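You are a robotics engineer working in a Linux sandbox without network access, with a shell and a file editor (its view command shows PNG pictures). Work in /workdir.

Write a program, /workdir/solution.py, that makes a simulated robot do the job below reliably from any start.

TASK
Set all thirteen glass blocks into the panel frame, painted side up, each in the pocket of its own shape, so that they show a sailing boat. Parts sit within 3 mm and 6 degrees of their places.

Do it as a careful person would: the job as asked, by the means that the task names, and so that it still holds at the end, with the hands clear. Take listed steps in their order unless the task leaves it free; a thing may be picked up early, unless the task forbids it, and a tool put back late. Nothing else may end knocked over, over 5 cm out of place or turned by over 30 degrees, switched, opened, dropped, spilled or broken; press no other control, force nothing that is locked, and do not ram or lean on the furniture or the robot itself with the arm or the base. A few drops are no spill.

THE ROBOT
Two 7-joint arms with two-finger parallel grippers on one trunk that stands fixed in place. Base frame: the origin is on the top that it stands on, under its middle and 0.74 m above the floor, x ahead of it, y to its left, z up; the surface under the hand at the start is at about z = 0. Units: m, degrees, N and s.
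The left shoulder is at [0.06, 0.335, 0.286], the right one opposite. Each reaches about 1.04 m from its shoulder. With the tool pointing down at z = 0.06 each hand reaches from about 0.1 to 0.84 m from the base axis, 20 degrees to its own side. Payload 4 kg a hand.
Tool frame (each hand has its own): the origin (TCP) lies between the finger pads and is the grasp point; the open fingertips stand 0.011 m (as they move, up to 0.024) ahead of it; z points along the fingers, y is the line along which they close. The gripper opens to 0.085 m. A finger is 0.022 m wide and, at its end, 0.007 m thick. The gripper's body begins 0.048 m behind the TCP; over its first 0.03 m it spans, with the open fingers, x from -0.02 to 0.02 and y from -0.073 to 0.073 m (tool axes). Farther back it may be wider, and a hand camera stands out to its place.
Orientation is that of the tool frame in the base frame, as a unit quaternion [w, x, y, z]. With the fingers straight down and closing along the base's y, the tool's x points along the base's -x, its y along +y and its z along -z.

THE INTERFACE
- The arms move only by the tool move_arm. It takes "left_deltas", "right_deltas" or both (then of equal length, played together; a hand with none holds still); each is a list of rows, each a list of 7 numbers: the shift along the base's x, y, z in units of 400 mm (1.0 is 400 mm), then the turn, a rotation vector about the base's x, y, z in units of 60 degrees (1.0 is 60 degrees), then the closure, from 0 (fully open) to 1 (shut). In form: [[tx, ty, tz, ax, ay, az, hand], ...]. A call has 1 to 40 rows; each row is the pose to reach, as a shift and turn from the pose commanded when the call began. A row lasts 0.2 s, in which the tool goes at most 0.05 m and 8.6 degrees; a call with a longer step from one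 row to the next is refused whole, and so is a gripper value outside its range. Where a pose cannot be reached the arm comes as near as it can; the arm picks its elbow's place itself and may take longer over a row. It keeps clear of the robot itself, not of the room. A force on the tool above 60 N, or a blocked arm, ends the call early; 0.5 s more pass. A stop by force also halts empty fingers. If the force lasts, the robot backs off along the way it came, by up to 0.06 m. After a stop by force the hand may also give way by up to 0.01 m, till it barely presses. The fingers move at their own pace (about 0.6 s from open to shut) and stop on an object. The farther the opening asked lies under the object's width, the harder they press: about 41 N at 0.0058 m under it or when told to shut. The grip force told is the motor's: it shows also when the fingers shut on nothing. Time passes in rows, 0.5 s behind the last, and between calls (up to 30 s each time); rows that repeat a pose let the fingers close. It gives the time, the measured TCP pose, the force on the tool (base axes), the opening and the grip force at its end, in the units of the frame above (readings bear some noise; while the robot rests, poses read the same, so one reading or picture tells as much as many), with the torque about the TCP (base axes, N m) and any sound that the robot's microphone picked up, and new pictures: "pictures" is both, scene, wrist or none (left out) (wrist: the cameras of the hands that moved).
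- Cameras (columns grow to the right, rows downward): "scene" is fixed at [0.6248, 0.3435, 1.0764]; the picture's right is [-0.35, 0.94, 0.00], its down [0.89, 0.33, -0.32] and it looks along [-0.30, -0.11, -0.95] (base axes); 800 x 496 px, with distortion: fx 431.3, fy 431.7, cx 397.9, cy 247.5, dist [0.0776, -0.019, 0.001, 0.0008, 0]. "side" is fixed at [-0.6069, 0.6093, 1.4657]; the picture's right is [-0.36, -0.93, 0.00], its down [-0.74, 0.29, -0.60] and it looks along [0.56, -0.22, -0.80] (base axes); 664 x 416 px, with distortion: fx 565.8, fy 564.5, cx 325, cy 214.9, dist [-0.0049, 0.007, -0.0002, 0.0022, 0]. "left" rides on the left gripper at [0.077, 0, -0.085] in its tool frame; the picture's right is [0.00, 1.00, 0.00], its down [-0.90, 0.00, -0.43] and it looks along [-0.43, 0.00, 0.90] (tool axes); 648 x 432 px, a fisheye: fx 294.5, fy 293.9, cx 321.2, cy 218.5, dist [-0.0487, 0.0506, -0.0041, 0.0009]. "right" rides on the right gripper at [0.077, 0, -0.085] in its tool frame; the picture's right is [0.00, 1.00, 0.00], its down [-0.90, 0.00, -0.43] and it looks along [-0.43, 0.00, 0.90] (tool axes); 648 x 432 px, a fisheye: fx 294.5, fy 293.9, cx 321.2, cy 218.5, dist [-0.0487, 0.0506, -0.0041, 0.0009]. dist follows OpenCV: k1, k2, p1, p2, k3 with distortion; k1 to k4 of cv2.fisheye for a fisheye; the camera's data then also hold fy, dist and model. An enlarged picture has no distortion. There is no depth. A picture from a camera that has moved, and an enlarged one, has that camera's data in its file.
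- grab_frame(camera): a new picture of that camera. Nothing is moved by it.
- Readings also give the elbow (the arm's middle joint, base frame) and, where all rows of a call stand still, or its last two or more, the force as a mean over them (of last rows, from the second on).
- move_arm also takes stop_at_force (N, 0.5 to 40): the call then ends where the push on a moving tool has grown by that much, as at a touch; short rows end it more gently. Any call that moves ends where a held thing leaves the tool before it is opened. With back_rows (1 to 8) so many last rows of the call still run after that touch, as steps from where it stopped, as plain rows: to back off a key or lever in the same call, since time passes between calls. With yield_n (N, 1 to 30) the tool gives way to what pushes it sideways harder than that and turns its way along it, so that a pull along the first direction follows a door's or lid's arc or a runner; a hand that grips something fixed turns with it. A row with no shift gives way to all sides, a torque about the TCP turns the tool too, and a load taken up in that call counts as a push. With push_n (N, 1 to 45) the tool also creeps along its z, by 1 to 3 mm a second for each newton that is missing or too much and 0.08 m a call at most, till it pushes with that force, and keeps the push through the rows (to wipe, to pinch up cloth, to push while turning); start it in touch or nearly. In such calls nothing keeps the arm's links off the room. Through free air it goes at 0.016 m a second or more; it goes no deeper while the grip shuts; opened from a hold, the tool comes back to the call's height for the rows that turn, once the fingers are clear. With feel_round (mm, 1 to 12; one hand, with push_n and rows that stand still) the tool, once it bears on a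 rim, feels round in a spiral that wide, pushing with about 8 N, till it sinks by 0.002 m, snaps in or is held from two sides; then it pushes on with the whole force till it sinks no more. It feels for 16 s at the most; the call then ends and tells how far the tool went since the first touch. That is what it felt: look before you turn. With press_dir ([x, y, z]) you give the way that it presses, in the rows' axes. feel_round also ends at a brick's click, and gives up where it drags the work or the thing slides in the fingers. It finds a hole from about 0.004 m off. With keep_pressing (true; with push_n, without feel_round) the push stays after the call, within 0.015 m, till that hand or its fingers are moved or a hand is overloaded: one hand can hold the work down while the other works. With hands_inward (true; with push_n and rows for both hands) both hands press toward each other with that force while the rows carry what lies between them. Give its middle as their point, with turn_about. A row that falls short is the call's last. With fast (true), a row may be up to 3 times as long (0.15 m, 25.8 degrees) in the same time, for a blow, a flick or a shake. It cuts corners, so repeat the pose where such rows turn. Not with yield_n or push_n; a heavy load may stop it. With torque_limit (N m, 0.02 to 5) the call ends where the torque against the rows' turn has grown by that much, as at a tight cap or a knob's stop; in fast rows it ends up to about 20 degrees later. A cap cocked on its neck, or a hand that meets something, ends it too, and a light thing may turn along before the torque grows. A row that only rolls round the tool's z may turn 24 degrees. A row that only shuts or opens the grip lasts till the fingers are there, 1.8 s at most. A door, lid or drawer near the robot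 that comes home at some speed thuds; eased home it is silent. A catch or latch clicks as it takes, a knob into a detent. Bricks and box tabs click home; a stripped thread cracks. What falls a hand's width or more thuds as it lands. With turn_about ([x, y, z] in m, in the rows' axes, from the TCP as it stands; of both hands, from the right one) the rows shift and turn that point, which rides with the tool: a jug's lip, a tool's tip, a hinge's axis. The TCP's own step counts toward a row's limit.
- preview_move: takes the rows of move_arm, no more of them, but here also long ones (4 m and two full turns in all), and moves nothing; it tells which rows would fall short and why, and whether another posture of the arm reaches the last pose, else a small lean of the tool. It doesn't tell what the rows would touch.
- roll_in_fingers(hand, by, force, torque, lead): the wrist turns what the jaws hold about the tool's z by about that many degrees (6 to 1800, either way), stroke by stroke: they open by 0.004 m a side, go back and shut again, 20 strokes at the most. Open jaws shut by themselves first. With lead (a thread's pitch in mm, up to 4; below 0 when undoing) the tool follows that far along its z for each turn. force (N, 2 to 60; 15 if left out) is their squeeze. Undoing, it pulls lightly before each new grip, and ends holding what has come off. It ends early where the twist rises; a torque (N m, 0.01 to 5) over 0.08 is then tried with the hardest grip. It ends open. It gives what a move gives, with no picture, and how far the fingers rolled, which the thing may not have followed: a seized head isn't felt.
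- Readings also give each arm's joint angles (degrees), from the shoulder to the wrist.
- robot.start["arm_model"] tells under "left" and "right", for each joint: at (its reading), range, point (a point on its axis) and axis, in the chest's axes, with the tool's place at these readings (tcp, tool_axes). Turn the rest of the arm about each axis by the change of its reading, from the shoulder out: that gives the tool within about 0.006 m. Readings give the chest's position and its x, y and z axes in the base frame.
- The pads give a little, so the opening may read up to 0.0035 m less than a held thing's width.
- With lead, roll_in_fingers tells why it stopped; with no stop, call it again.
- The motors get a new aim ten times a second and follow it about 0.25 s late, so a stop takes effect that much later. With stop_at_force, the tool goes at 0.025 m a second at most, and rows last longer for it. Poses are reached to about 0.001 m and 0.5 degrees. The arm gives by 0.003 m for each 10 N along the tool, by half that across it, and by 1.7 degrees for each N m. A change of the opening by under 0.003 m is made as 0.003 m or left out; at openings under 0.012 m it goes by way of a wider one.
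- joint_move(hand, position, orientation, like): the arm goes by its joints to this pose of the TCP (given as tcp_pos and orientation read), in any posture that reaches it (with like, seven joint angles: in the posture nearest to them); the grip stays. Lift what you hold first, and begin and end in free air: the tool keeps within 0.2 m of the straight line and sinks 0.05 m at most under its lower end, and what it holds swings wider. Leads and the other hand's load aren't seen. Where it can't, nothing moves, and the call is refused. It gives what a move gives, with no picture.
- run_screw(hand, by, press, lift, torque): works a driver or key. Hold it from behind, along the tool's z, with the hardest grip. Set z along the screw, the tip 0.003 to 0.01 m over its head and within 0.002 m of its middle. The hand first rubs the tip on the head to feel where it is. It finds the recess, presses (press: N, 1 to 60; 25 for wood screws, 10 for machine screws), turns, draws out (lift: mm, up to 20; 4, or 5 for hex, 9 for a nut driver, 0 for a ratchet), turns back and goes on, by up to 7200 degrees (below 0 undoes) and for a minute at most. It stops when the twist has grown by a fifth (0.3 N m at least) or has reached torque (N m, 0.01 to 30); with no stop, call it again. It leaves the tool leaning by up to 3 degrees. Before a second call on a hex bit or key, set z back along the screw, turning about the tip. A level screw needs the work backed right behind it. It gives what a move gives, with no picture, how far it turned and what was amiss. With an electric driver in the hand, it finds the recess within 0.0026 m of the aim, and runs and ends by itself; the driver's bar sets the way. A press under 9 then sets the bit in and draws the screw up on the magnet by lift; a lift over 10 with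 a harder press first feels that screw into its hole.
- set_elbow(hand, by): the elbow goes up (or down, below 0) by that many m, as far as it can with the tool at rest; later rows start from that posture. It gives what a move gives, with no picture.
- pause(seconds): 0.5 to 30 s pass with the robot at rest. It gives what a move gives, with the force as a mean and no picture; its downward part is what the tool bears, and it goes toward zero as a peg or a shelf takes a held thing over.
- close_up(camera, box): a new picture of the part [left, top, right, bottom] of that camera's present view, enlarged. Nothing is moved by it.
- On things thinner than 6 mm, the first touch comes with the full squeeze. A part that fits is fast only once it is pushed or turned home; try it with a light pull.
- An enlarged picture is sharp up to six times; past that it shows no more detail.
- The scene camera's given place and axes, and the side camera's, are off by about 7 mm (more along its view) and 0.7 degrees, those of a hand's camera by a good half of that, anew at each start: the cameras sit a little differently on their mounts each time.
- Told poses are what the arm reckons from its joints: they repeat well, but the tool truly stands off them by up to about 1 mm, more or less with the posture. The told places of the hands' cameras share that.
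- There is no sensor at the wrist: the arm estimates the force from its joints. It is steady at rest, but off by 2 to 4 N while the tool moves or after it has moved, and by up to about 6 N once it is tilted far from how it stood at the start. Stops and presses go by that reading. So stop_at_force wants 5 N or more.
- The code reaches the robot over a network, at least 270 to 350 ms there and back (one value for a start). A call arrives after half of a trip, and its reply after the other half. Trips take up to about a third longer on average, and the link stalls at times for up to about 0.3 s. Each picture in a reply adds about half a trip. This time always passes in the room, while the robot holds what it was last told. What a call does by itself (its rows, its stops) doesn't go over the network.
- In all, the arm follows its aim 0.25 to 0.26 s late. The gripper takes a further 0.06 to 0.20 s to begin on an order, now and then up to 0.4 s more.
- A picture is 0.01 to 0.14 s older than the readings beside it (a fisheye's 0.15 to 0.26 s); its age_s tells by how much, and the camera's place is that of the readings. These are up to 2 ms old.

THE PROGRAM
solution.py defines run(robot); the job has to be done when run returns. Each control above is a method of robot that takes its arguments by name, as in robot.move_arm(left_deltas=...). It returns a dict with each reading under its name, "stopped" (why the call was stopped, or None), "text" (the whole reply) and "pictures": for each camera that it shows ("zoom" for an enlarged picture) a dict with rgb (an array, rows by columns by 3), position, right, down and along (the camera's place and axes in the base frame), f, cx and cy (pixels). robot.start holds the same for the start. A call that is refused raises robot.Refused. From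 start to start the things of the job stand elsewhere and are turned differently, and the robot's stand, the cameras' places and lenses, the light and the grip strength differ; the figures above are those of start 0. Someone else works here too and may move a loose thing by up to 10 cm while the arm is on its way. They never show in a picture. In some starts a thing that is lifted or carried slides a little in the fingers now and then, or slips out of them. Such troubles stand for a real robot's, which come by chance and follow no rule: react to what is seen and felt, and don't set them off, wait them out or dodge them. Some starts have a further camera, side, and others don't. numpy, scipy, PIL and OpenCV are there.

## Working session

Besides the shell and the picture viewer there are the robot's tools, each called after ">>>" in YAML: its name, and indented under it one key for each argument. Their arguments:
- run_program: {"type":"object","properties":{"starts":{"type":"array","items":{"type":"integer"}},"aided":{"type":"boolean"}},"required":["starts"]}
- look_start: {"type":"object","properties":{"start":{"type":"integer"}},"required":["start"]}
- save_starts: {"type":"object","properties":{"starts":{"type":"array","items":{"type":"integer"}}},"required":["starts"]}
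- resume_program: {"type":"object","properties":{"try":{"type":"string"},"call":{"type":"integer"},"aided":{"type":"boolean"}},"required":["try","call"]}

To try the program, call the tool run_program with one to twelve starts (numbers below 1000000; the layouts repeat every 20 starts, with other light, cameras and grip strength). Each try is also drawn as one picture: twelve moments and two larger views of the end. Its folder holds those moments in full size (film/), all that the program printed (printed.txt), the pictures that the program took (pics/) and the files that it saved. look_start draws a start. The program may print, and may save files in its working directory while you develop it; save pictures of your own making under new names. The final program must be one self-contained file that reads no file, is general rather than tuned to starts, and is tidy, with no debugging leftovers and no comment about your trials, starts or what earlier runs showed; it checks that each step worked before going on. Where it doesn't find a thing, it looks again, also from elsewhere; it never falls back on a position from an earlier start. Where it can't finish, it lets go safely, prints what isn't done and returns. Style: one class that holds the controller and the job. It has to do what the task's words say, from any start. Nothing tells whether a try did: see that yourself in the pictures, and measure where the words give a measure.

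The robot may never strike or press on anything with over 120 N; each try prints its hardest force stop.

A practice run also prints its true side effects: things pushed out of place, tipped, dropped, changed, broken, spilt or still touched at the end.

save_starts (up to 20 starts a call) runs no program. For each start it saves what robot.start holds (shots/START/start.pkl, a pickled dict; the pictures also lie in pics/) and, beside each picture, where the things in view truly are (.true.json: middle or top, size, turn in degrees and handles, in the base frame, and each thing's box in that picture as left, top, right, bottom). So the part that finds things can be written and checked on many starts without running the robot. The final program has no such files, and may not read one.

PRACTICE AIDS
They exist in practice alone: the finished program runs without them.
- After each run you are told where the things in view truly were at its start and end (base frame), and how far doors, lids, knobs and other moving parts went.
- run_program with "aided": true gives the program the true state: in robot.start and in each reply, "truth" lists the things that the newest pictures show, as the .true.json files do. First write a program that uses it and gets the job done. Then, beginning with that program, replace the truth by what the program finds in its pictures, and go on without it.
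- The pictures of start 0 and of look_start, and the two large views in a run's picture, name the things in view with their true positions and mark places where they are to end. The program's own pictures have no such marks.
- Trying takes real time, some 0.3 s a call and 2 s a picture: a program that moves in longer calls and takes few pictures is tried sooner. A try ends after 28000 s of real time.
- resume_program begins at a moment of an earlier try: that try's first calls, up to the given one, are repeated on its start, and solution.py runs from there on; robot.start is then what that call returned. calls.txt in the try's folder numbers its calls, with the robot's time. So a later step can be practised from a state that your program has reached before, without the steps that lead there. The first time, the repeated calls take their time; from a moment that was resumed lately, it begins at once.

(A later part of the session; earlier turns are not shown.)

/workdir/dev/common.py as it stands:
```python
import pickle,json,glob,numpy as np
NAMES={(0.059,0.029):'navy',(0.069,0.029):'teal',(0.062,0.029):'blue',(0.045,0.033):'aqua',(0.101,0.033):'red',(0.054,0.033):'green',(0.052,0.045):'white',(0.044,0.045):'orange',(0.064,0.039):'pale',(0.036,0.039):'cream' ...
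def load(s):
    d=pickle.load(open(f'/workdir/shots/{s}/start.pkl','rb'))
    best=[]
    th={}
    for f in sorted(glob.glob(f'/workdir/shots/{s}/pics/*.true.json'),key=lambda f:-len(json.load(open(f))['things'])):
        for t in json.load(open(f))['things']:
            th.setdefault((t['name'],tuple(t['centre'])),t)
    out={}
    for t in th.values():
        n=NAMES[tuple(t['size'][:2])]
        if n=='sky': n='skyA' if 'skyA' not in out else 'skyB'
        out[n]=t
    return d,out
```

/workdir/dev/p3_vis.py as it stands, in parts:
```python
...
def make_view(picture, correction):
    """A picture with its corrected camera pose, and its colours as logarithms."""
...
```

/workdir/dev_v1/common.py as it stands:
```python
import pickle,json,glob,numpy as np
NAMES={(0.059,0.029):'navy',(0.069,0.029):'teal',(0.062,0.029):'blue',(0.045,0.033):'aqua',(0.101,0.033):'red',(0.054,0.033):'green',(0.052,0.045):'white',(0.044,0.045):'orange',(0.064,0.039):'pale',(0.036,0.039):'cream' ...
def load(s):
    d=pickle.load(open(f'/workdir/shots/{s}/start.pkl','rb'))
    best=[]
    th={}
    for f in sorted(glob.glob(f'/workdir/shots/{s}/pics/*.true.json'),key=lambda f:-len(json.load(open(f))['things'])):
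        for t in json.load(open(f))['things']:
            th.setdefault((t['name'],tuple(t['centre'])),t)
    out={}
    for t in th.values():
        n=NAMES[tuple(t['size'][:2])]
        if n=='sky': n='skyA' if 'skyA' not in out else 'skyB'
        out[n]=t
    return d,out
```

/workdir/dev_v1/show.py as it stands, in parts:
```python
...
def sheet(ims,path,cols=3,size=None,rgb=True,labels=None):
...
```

```bash
cd /workdir/dev; sed -n 301,600p p7_job.py
```

```text
    def look_for(self, name, place):
        """Looks for a block round the pose that it last had, from several sides."""
        self.places[name], headings = place, []
        for radius in (0.14, 0.1, 0.14):
            arm = self.look_at(self.arms, place[:3, 3], 0.26, headings)
            if arm is not None:
                headings.append(arm.heading)
                if self.inspect(arm, name, place[:3, 3], radius):
                    return True
        self.places.pop(name, None)
        self.mirages.append((name, place))
        return False

    def search(self, name):
        """Looks for a missing block all over the table, and then on the frame."""
        for views in self.sweep(self.frame[:3, 3]):
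            self.survey(views)
            if name in self.places:
                return True
        return self.look_for(name, self.seats(name)[0])

    # ------------------------------------------------------------------------- planning

    def seats(self, name):
        """The poses in which a block sits in its pocket."""
        return [self.frame @ SHAPES[name].seat @ pose(turn=(0, 0, turn)) for turn in SHAPES[name].symmetries]

    def bodies(self, without):
        """The poses and outlines of all that stands on the table, but for one block."""
        places = {**self.places, **{name: self.seats(name)[0] for name in self.seated}}
        return [(self.frame, FRAME_OUTLINE)] + [(place, SHAPES[name].body) for name, place in places.items()
                                                if name != without]

    def fall_for(self, name, seat, grip):
        """How far above its pocket's floor a block has to be let go, for the fingers to touch nothing."""
        width = SHAPES[name].width
        return 0.001 - min(0, headroom(seat @ grip, finger_points(width, width + RELEASE_GAP), self.bodies(name), 0.001))

    def usable_grips(self, name, source, kinds, to_seat):
        """The best grip of each kind that leaves room for the fingers at the source, and at the seat if asked."""
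        around = [body for body in self.bodies(name) if apart(body[0], source) < 0.25]
        usable = []
        for kind in kinds:
            for grip in sorted(kind, key=lambda grip: grip.cost):
                fingers = finger_points(grip.width, grip.width + grip.spare)
                if headroom(source @ grip.pose, fingers, around, 0.003) > 0.001 and not (
                        to_seat and self.fall_for(name, self.seats(name)[0], grip.pose) > DEEPEST_FALL):
                    grip.cost += 0.6 * self.setbacks[name].count(grip.kind)
                    usable.append(grip)
                    break
        return usable

    def cheapest(self, source, grips, ways):
        plans = [best_carry(arm, self.room_for(arm), source, grips, ways) for arm in self.arms if grips and ways]
        return min(filter(None, plans), key=lambda plan: plan.cost, default=None)

    def carriers(self, place, grips):
        """For each arm that can lift a block at a place with one of the grips, its plan to do so."""
        plans = [best_carry(arm, self.room_for(arm), place, grips, ways_to(place, [place], False))
                 for arm in self.arms if grips]
        return list(filter(None, plans))

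    def seating_grips(self, name, source, pitches):
        """The grips with which the fingers have room both at a source and at the block's seat."""
        grips = self.usable_grips(name, source, grips_of(SHAPES[name], [0], pitches, [0]), to_seat=True)
        seats, gaps = self.seats(name), np.zeros(len(grips))
        for arm in self.arms if grips else ():
            index, joints = solve_postures(arm.chain, [seat @ grip.pose for grip in grips for seat in seats], SWIVELS)
            np.maximum.at(gaps, index // len(seats),
                          clearance(arm.chain, joints, self.room_for(arm), opening=SHAPES[name].width))
        for grip, gap in zip(grips, gaps):
            grip.cost += 0.5 * tightness(gap)
        return [grip for grip in grips if np.isfinite(grip.cost)]

    def direct_plan(self, name, source):
        """A plan to carry a block from a source to its pocket: with the hand upright if that is easy."""
        for pitches, winding in (((0,), False), (PITCHES, True)):
            ways = ways_to(source, self.seats(name), winding)
            plan = self.cheapest(source, self.seating_grips(name, source, pitches), ways)
            if plan and plan.gap > 0.03 and plan.grip.cost < 0.5:
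                break
        return plan

    def relay_plan(self, name, source):
        """A plan to carry a block to a free place from which it can be taken to its pocket."""
        kinds = grips_of(SHAPES[name], (0, -25, 25, -50, 50, 90), range(-40, 51, 10), (0, -10, 10, -20, 20))
        grips, seat = self.usable_grips(name, source, kinds, to_seat=False), self.seats(name)[0]
        takers = self.carriers(source, grips)
        setters = self.carriers(seat, self.seating_grips(name, raised(seat, HOVER), PITCHES))
        if not (takers and setters):
            return None
        points = self.table_points(0.03, 0.13)
        free = np.linalg.norm(points, axis=1) > 0.2
        for place, polygon in self.bodies(name):
            free &= depth_inside(apply(place, at_height(polygon, 0))[:, :2], points) < -SHAPES[name].radius - 0.025
        cost = 0.2 * np.linalg.norm(points - source[:2, 3], axis=1) + 0.1 * np.linalg.norm(points - seat[:2, 3], axis=1)
        for plans in (takers, setters):
            cost += np.min([8 * (np.linalg.norm(points - plan.arm.chain.shoulder[:2], axis=1) - 0.48) ** 2
                            + 0.1 * plan.cost for plan in plans], 0)
        for _ in range(8):
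            if not free.any():
                break
            point = points[free][cost[free].argmin()]
            free &= np.linalg.norm(points - point, axis=1) > 0.08
            goals = [flat_pose(*point, BLOCK_HEIGHT, yaw_of(source) + turn) for turn in np.radians(np.arange(0, 360, 45))]
            ways = []
            for way in sorted(ways_to(source, goals, False), key=lambda way: way.cost)[:8]:
                onward = self.direct_plan(name, way.goal)
                if onward:
                    way.cost += onward.cost + RELAY_COST
                    ways.append(way)
            plan = self.cheapest(source, grips, ways)
            if plan:
                return plan
        return None

    def plan_for(self, name):
        plans = [self.direct_plan(name, self.places[name])]
        if plans[0] is None or plans[0].cost > RELAY_COST + 1.5:
            plans.append(self.relay_plan(name, self.places[name]))
        return min(filter(None, plans), key=lambda plan: plan.cost, default=None)

    # ------------------------------------------------------------------------- handling

    def holds(self, arm):
        return arm.opening > SQUEEZED + 0.004

    def take(self, arm, name, source, grip):
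        """Lowers the hand round a block and grips it. If that fails, the hand lets go and comes up again."""
        above, tool = arm.tool, source @ grip.pose
        if (self.move(arm, [backed(tool, HOVER), backed(tool, 0.035)], opening=grip.width + grip.spare)
                and self.move(arm, [backed(tool, RIM), tool], feeling=True)):
            self.set_opening(arm, SQUEEZED)
            if self.holds(arm) and arm.opening < grip.width + 0.002:
                return True
            self.mirages.append((name, source))
            self.set_opening(arm, grip.width + grip.spare)
        self.rise(arm, above[2, 3] - arm.tool[2, 3])
        return False

    def let_go(self, arm, name, place):
        """Opens the fingers a little, lifts the hand and looks where the block has come to rest."""
        self.set_opening(arm, arm.opening + RELEASE_GAP)
        self.rise(arm)
        self.places[name] = place
        if not self.inspect(arm, name, place[:3, 3], SHAPES[name].radius + 0.04):
            self.look_for(name, place)

    def set_down(self, arm, name, place, grip):
        """Lowers the held block until it rests, and lets go."""
        self.move(arm, [backed(place @ grip, height) for height in (RIM, -0.001)], feeling=True)
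        self.let_go(arm, name, place)

    def insert(self, arm, name, grip):
        """Measures the held block and the frame in one picture, and lowers the block into its pocket."""
        shape = SHAPES[name]
        for lean in ((0.12, 0, 0), (-0.12, 0, 0), (0, 0.12, 0), (0, -0.12, 0)) * 2:
            held = arm.tool @ inverse(grip)
            view = self.zoom(arm, np.vstack([apply(held, prism(inset(shape.body, -0.012), 0, 0)),
                                             ring(self.seats(name)[0][:3, 3] - (0, 0, 0.014), shape.radius + 0.03)]))
            measured = fit_held(view, shape, held)
            if measured is not None:
                held, grip = measured, inverse(measured) @ arm.tool
            hide(view, apply(held, prism(inset(shape.body, -0.001), -BLOCK_HEIGHT, 0)))
            tracked = self.track_frame(view)
            if not (tracked or self.find_frame(self.wide_views([arm.name, *self.fixed_cameras]))):
                return False
            seat = max(self.seats(name), key=lambda seat: seat[:3, 0] @ held[:3, 0])
            waiting = backed(seat @ grip, CARRY_HEIGHT - SEATED_TOP) @ inverse(grip)
            if measured is None or not tracked:
                waiting = waiting @ pose((0, 0, 0.005), lean)
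            elif is_near(held, waiting, 0.012, 10):
                fall = self.fall_for(name, seat, grip)
                if fall > DEEPEST_FALL + 0.001:
                    return False
                if self.lower(arm, waiting @ grip, seat @ grip, fall) and self.holds(arm):
                    self.let_go(arm, name, seat)
                    return True
                self.move(arm, [raised(arm.tool, 0.004), backed(seat @ grip, RIM + 0.002), waiting @ grip])
            if not (self.holds(arm) and self.is_free(arm, [waiting @ grip]) and self.move(arm, [waiting @ grip])):
                return False
        return False

    def lower(self, arm, waiting, seated, fall):
        """Lowers a block to the rim and then into its pocket. Tells if it got in deep enough to be let go."""
        rim = backed(seated, RIM)
        if self.move(arm, [waiting, rim], feeling=True):
            self.move(arm, [rim, backed(seated, fall)], feeling=True)
        return arm.tool[2, 3] - seated[2, 3] < max(fall + 0.0007, DEEPEST_FALL)

    def transfer(self, name, plan):
        """Carries out a plan, as far as what is seen and felt agrees with it."""
        arm, grip = plan.arm, plan.grip.pose
        self.setbacks[name].append(plan.grip.kind)
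        if not self.travel(arm, plan.postures[1], plan.postures):
            return
        if not self.inspect(arm, name, plan.source[:3, 3], SHAPES[name].radius + 0.03):
            self.look_for(name, plan.source)
            return
        source = self.places.get(name)
        if source is None or not is_near(source, plan.source, 0.012, 10):
            self.setbacks[name].pop()
            return
        tools = list(stations(source, plan.way, grip))
        if not (self.in_reach(arm, tools) and self.take(arm, name, source, plan.grip)):
            return
        del self.places[name]
        path = [raised(tools[0], 0.004), *tools[2:-3]]
        if self.move(arm, path) and self.holds(arm):
            if plan.way.goal[2, 3] < SEATED_TOP - 0.003:
                self.setbacks[name].clear()
                self.set_down(arm, name, plan.way.goal, grip)
                return
            if self.insert(arm, name, grip):
                return
        if self.holds(arm):
            reached = min(range(2, len(path)), key=lambda i: np.linalg.norm(path[i] - arm.tool))
            self.move(arm, path[reached:1:-1])
        if self.holds(arm):
            self.set_down(arm, name, source, grip)
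        else:
            place = levelled(arm.tool @ inverse(grip), BLOCK_HEIGHT)
            print(f"The {name} block slipped out of the fingers.")
            self.rise(arm, 0.05)
            self.look_for(name, place)

    # ------------------------------------------------------------------------- the job

    def next_step(self, names):
        """Moves the first block for which there is a plan, or else searches for one that is missing."""
        for name in names:
            if name in self.places and (plan := self.plan_for(name)):
                self.tries[name] += 1
                self.transfer(name, plan)
                return
        name = min(names, key=lambda name: (name in self.places, self.tries[name]))
        found = self.look_for(name, self.places[name]) if name in self.places else self.search(name)
        self.tries[name] += 2 if found else 4

    def check_panel(self):
        """Looks over the seated blocks once more. Tells if all of them still sit in their pockets."""
        doubtful = list(self.seated)
        arm = self.look_at(self.arms, self.frame[:3, 3], 0.24)
        if arm is not None and not self.track_frame(self.zoom(arm, ring(self.frame[:3, 3], 0.15))):
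            self.find_frame(self.wide_views([arm.name, *self.fixed_cameras]))
        for corner in FRAME_OUTLINE if arm is not None else ():
            view = self.zoom(arm, apply(self.frame, at_height(0.4 * corner + 0.65 * FRAME_OUTLINE, 0.014)))
            for name in list(doubtful):
                place = fit_resting(view, SHAPES[name], self.seats(name)[0])
                if place is not None and is_near(place, self.seats(name)[0], 0.002, 3):
                    doubtful.remove(name)
        for name in doubtful:
            self.seated.remove(name)
            self.look_for(name, self.seats(name)[0])
        return all(name in self.seated for name in doubtful)

    def work(self):
        if not self.get_bearings():
            print("Not done: the frame was not found, so no block is set.")
            return
        for _ in range(3):
            while names := [name for name in ORDER if name not in self.seated and self.tries[name] < MOST_TRIES]:
                self.next_step(names)
            if self.check_panel():
                break
        missing = [name for name in ORDER if name not in self.seated]
        print(f"Not done: these blocks are not in their pockets: {', '.join(missing)}." if missing
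              else "All thirteen blocks sit in their pockets.")


def run(robot):
    Glazier(robot).work()
```

```bash
cd /workdir/dev; cat > rl.py <<'EOF'
from lib import *
def recs(run):
    """run: '011_start5' or 11"""
    pat='%03d_*'%run if isinstance(run,int) else run
    return pickle.load(open(glob.glob('/workdir/runs/%s/views.pkl'%pat)[0],'rb'))
def getview(r):
    p=dict(r['picture']); p['rgb']=cv2.imdecode(r['png'],1); v=make_view(p,r['correction']); v.open=cv2.imdecode(r['open'],0); v.wood=r['wood']; return v
def shown(v): return (v.rgb*np.where(v.open[...,None],1,[1,.7,1.0])).astype(np.uint8)
if __name__=='__main__':
    import sys
    R=recs(sys.argv[1]); I=list(map(int,sys.argv[2:]))
    n=len(I); cols=1 if n==1 else 2 if n<=4 else 3 if n<=6 else 4
    sheet([shown(getview(R[i])) for i in I],'/tmp/a.png',cols=cols,size=(700,700) if n<=4 else (600,600) if n<=6 else (440,440),labels=I)
EOF
python3 rl.py 011_start5 32 50 61 14; python3 anom.py 011; cat t_held.py
```

```text
===== 011_start11
 41   95.6 [teal left [0, 0, 0]] = take -> False
129  292.1 [right sky left [-50, -20, -10]] set_down left right sky <56.0 -202.0 22.0 y-40.0 t0.0> <0.0 8.0 8.1 y-103.1 t157.6>
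130  295.1 [right sky left [-50, -20, -10]] move_arm left 4 [0.0606, -0.1959, 0.0305] w 0.0452 F [1.6, 0.2, 2.4] g 44.4  STOP stopped in row 4 (left hand): the force on the tool changed by as much as was asked; the commanded pose now 
210  458.4 [red left [0, -16, 0]] joint_move right  [0.3729, -0.3292, 0.4245] w 0.0375 F [-1.8, 0.8, -0.8] g 0.1 dq 8.3
  seated max [0.8, 0.8, 0.7, 0.1, 0.3, 0.6] F [(np.float64(4.6), '83', 'take'), (np.float64(4.7), '187', 'take'), (np.float64(4.9), '115', 'lower')] 
  held -0/1 0/0 1/1 0/0 1/1 1/0 -0/0 2/0 -0/1 2/1 2/1 0/1 -0/1 
  frame min [(0.54, 57), (0.59, 35), (0.65, 54)] (1.0, 28)
===== 011_start2
 38   99.7 [teal right [90, -20, 0]] set_down right teal <116.0 170.0 22.0 y-7.5 t0.0> <0.3 -8.0 10.1 y90.0 t160.0>
123  281.3 [right sky left [180, 0, 0]] joint_move left  [0.3177, -0.1442, 0.9974] w 0.05 F [-0.4, 0.4, 2.5] g 0.1 dq 6.6
153  344.8 [cream right [0, 0, 0]] joint_move right  [0.3837, 0.15, 0.9015] w 0.05 F [0.6, 2.2, 3.4] g 0.0 dq 10.1
196  438.3 [aqua right [180, 0, 0]] move_arm right 36 [0.3606, 0.1949, 0.08] w 0.0127 F [0.4, 0.9, 0.0] g 0.0  STOP stopped in row 15 (right hand): the held thing left the tool; the commanded pose is now the measured one stopp
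197  440.2 [aqua right [180, 0, 0]] look_for aqua <362.0 196.0 22.0 y35.2 t0.0>
250  542.9 [final] look_for navy <241.9 55.4 28.8 y-88.9 t0.0>
  seated max [1.5, 0.8, 1.0, 0.1, 0.3, 0.5] F [(np.float64(6.4), '90', 'let_go'), (np.float64(6.5), '58', 'let_go'), (np.float64(6.7), '122', 'let_go')] 
  held 2/0 1/0 1/0 4/2 0/1 1/0 -0/1 1/0 -0/0 0/0 1/1 0/0 0/1 
  frame min [(0.54, 33), (0.54, 49), (0.54, 55)] (1.0, 25)
===== 011_start3
 39  101.5 [teal right [-50, 30, 0]] set_down right teal <92.0 188.0 22.0 y35.0 t0.0> <7.9 -9.0 8.4 y-50.0 t150.0>
141  328.9 [pale blue left [0, 0, 0]] move_arm left 36 [0.244, -0.2277, 0.0793] w 0.0131 F [-3.1, -1.4, 1.1] g 0.1  STOP stopped in row 6 (left hand): the held thing left the tool; the commanded pose is now the measured one stop
142  330.9 [pale blue left [0, 0, 0]] look_for pale blue <243.7 -226.0 22.0 y100.0 t0.0>
176  404.2 [yellow right [0, 0, 0]] joint_move left  [0.3623, 0.4098, 0.4249] w 0.0437 F [-2.2, 0.3, 0.9] g 0.0 dq 9.9
217  487.1 [red left [180, 0, 0]] = lower -> False
223  490.1 [red left [180, 0, 0]] find_frame [ns, ns, ns]
251  533.0 [final] look_for navy <230.8 142.1 29.0 y-89.7 t0.0>
  seated max [0.6, 0.7, 0.4, 0.1, 0.3, 0.4] F [(np.float64(4.5), '4', ''), (np.float64(4.9), '211', 'take'), (np.float64(5.2), '207', 'let_go')] 
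  held 0/0 1/1 0/0 0/0 3/1 1/1 2/2 1/1 -1/0 1/0 -0/1 0/0 0/0 -5/7 -0/0 
  frame min [(0.08, 9), (0.23, 16), (0.41, 36)] (0.08, 9)
===== 011_start5
  9   23.8 [] joint_move left  [0.3731, 0.3287, 0.4245] w 0.0853 F [-0.8, -1.3, 0.1] g 0.0 dq 8.5
 25   75.4 [navy right [180, 0, 0]] set_down right navy <386.0 -10.0 22.0 y45.0 t0.0> <-1.6 -0.0 11.5 y0.0 t180.0>
 45  121.0 [navy left [0, 48, 0]] = fits_anyhow navy -> []
 45  121.0 [navy left [0, 48, 0]] = inspect -> False
 45  121.0 [navy left [0, 48, 0]] look_for navy <105.5 7.4 29.1 y-67.1 t0.0>
106  252.5 [white left [0, 8, 0]] joint_move right  [0.4001, 0.1198, 0.9143] w 0.05 F [-2.0, 3.7, -1.5] g 0.0 dq 7.6
152  357.0 [right sky left [0, 0, 0]] = fit_held right sky -> None
154  359.2 [right sky left [0, 0, 0]] = fit_held right sky -> None
156  361.8 [right sky left [0, 0, 0]] = fit_held right sky -> None
158  364.1 [right sky left [0, 0, 0]] = fit_held right sky -> None
160  366.5 [right sky left [0, 0, 0]] = fit_held right sky -> None
162  368.8 [right sky left [0, 0, 0]] = fit_held right sky -> None
164  371.2 [right sky left [0, 0, 0]] = fit_held right sky -> None
166  373.5 [right sky left [0, 0, 0]] = fit_held right sky -> None
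167  375.9 [right sky left [0, 0, 0]] = insert -> False (3.0s)
169  385.2 [right sky left [0, 0, 0]] set_down left right sky <428.4 64.2 22.0 y156.2 t0.0> <1.9 0.0 9.7 y0.0 t180.0>
183  419.4 [right sky left [180, 0, 0]] = fit_held right sky -> None
185  421.5 [right sky left [180, 0, 0]] = fit_held right sky -> None
219  490.0 [cream right [180, 0, 0]] = fit_held cream -> None
221  492.1 [cream right [180, 0, 0]] = fit_held cream -> None
223  494.4 [cream right [180, 0, 0]] = fit_held cream -> None
225  496.7 [cream right [180, 0, 0]] = fit_held cream -> None
227  499.1 [cream right [180, 0, 0]] = fit_held cream -> None
237  517.7 [yellow left [0, 0, 0]] joint_move right  [0.3625, -0.4096, 0.4243] w 0.044 F [0.0, 1.3, 1.0] g 0.0 dq 9.2
264  577.9 [aqua right [0, 16, 0]] = fit_held aqua -> None
  seated max [0.8, 0.6, 0.4, 0.1, 0.3, 0.5] F [(np.float64(5.8), '26', 'set_down'), (np.float64(6.4), '125', 'let_go'), (np.float64(7.0), '107', 'let_go')] 
  held 0/0 6/2 -0/0 1/1 0/0 0/0 -5/6 0/1 -4/7 2/1 -5/7 1/0 0/0 
  frame min [(0.58, 51), (0.64, 47), (0.64, 68)] (0.73, 22)
from rl import *
import sys,re
for run in map(int,sys.argv[1:]):
    R=recs(run); tr=open(glob.glob('/workdir/runs/%03d_*/trace.txt'%run)[0]).read().split('\n')
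    v=None
    for l in tr:
        m=re.search(r'view (\d+)',l)
        if m: v=int(m.group(1))
        m=re.search(r'= fit_held (.*) -> (.*)',l)
        if m:
            n=m.group(1); r=R[v]; view=getview(r); view.open[:]=1
            best=None
            for t in SHAPES[n].symmetries:
                guess=raised(r['frame']@SHAPES[n].seat@pose(turn=(0,0,t)),CARRY_HEIGHT-SEATED_TOP)
            guess=shifted(guess,(0,0,0))
            f=fit_paint(view,SHAPES[n],guess,(0.004, 0.0015, 0.004, 0.02, 0.15, 0.02), 0.004)
            p=fit_held(view,SHAPES[n],guess)
            print(run,v,n,m.group(2)[:45],'|',None if p is None else '<%.1f %.1f %.1f y%.1f t%.1f>'%(*(p[:3,3]*1000),np.degrees(yaw_of(p)),np.degrees(tilt_of(p))),'s%.2f e%.2f'%(f.support,f.error),[round(x,2) for x in f.groups.values()])
```

View /tmp/a.png

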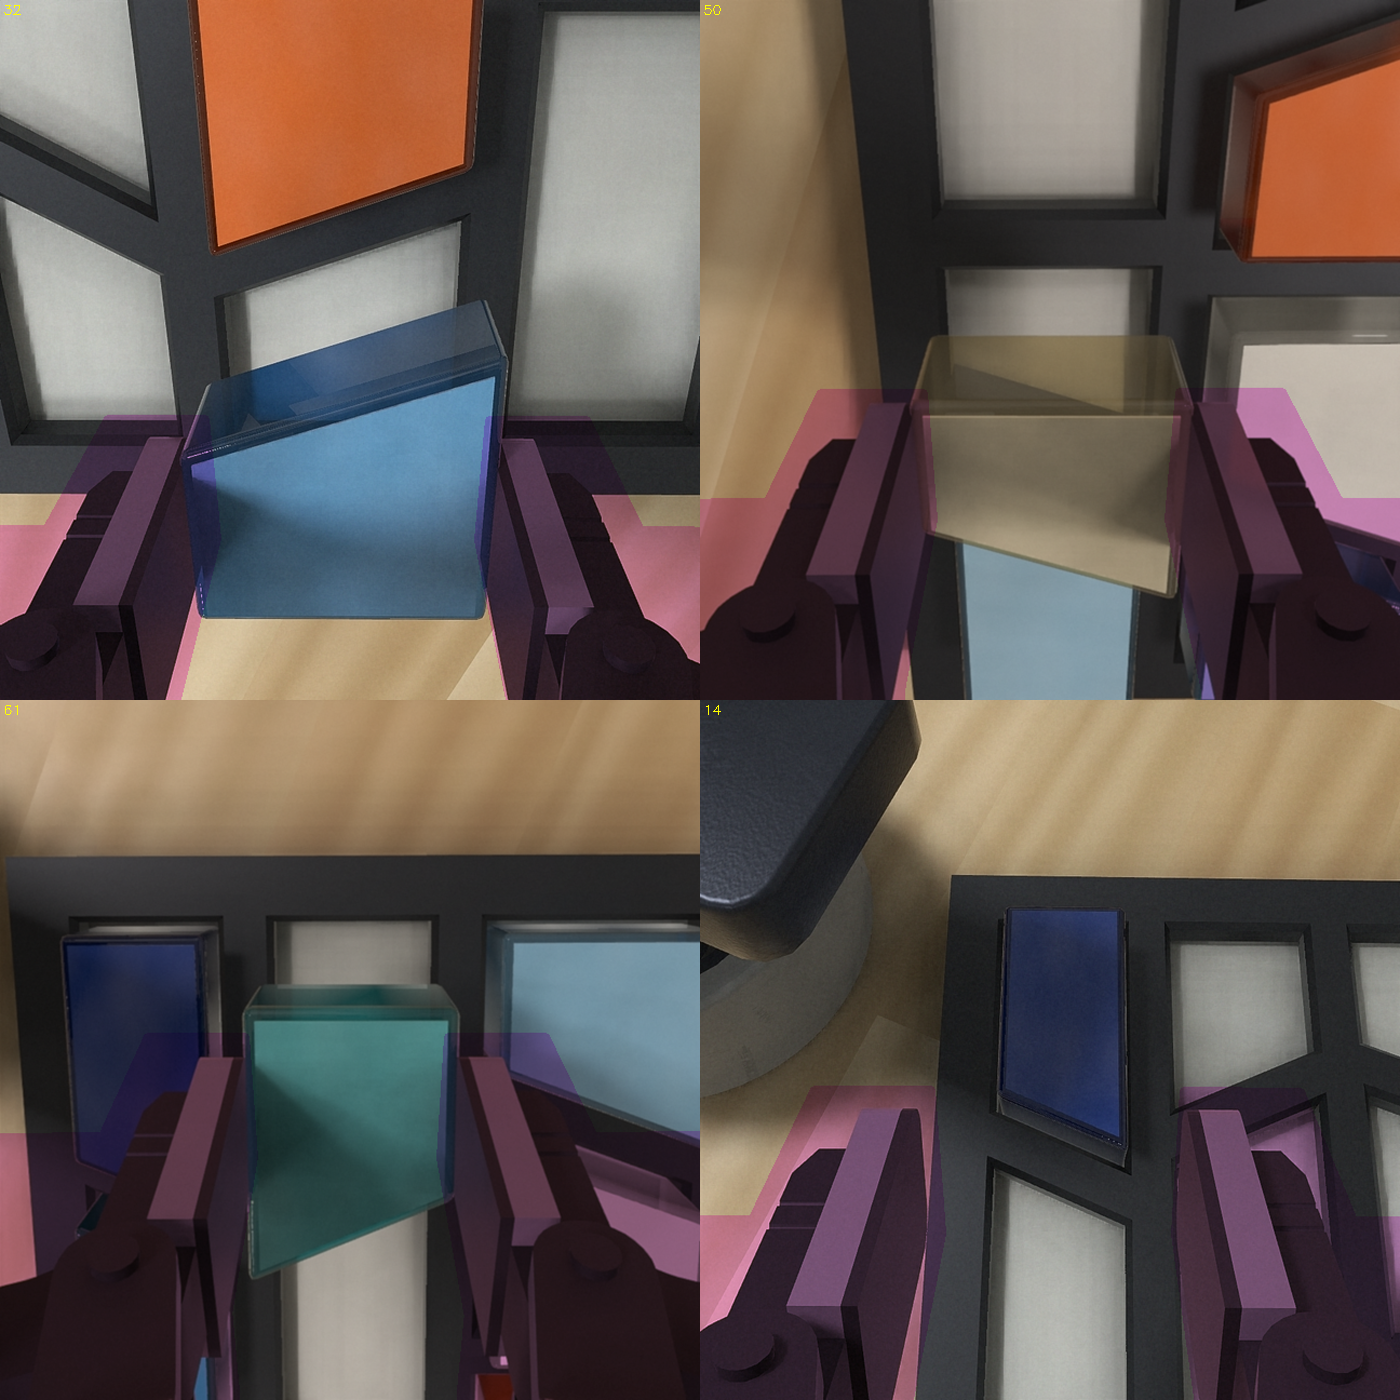

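```bash
cd /workdir/dev; cat t_held2.py; cat show.py; cat > t_crop.py <<'EOF'
from rl import *
R=recs('011_start5')
ims=[]
for i,(x0,y0,x1,y1) in ((32,(.22,.6,.42,.92)),(50,(.25,.55,.45,.8)),(50,(.58,.55,.78,.88)),(61,(.3,.42,.5,.85)),(14,(.4,.27,.65,.68))):
    v=getview(R[i]); h,w=v.rgb.shape[:2]; print(i,h,w,v.lens.focus)
    c=v.rgb[int(y0*h):int(y1*h),int(x0*w):int(x1*w)]
    ims.append((255*(c/255)**.6).astype(np.uint8))
sheet(ims,'/tmp/a.png',cols=5,size=(380,640))
EOF
python3 t_crop.py
```

```text
from rl import *
import sys
ims=[]
for run,v,n in ((9,14,'teal'),(9,54,'cream'),(9,21,'blue'),(9,32,'white')):
    r=recs(run)[v]; view=getview(r); view.open[:]=1
    guess=raised(r['frame']@SHAPES[n].seat,CARRY_HEIGHT-SEATED_TOP)
    p=fit_held(view,SHAPES[n],guess)
    uv=project(view,apply(p,SHAPES[n].corners)); lo=np.maximum(uv.min(0)-15,0).astype(int); sz=int(np.ptp(uv,axis=0).max()+30)
    k=2.5
    im=cv2.resize(view.rgb.astype(np.uint8),None,fx=k,fy=k,interpolation=cv2.INTER_CUBIC)
    for poly,z,c in ((SHAPES[n].paint,0,(255,0,255)),(SHAPES[n].body,-.0003,(255,0,0)),(SHAPES[n].body,-.022,(0,255,0))):
        pts=outline(poly,0.003,0)[0]; q=(project(view,apply(p,at_height(pts,z)))+.5)*k-.5
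        for a in q: cv2.circle(im,tuple(np.round(a*16).astype(int)),24,c,-1,cv2.LINE_AA,4)
    ims.append(im[int(lo[1]*k):int((lo[1]+sz)*k),int(lo[0]*k):int((lo[0]+sz)*k)])
sheet(ims,'/tmp/a.png',cols=2,size=(760,760))
import cv2,numpy as np
def sheet(ims,path,cols=3,size=None,rgb=True,labels=None):
    ims=[np.ascontiguousarray(i[...,::-1] if rgb and i.ndim==3 else i) for i in ims]
    ims=[cv2.cvtColor(i,cv2.COLOR_GRAY2BGR) if i.ndim==2 else i for i in ims]
    if size is None: size=(ims[0].shape[1],ims[0].shape[0])
    ims=[cv2.resize(i,size,interpolation=cv2.INTER_AREA if i.shape[1]>size[0] else cv2.INTER_CUBIC) for i in ims]
    if labels:
        for i,l in zip(ims,labels): cv2.putText(i,str(l),(3,14),0,0.45,(0,255,255),1)
    while len(ims)%cols: ims.append(np.zeros_like(ims[0]))
    cv2.imwrite(path,np.vstack([np.hstack(ims[k:k+cols]) for k in range(0,len(ims),cols)]))
32 648 648 [730.3 730.3]
50 648 648 [746.9 746.9]
50 648 648 [746.9 746.9]
61 648 648 [708.9 708.9]
14 648 648 [878. 878.]
```

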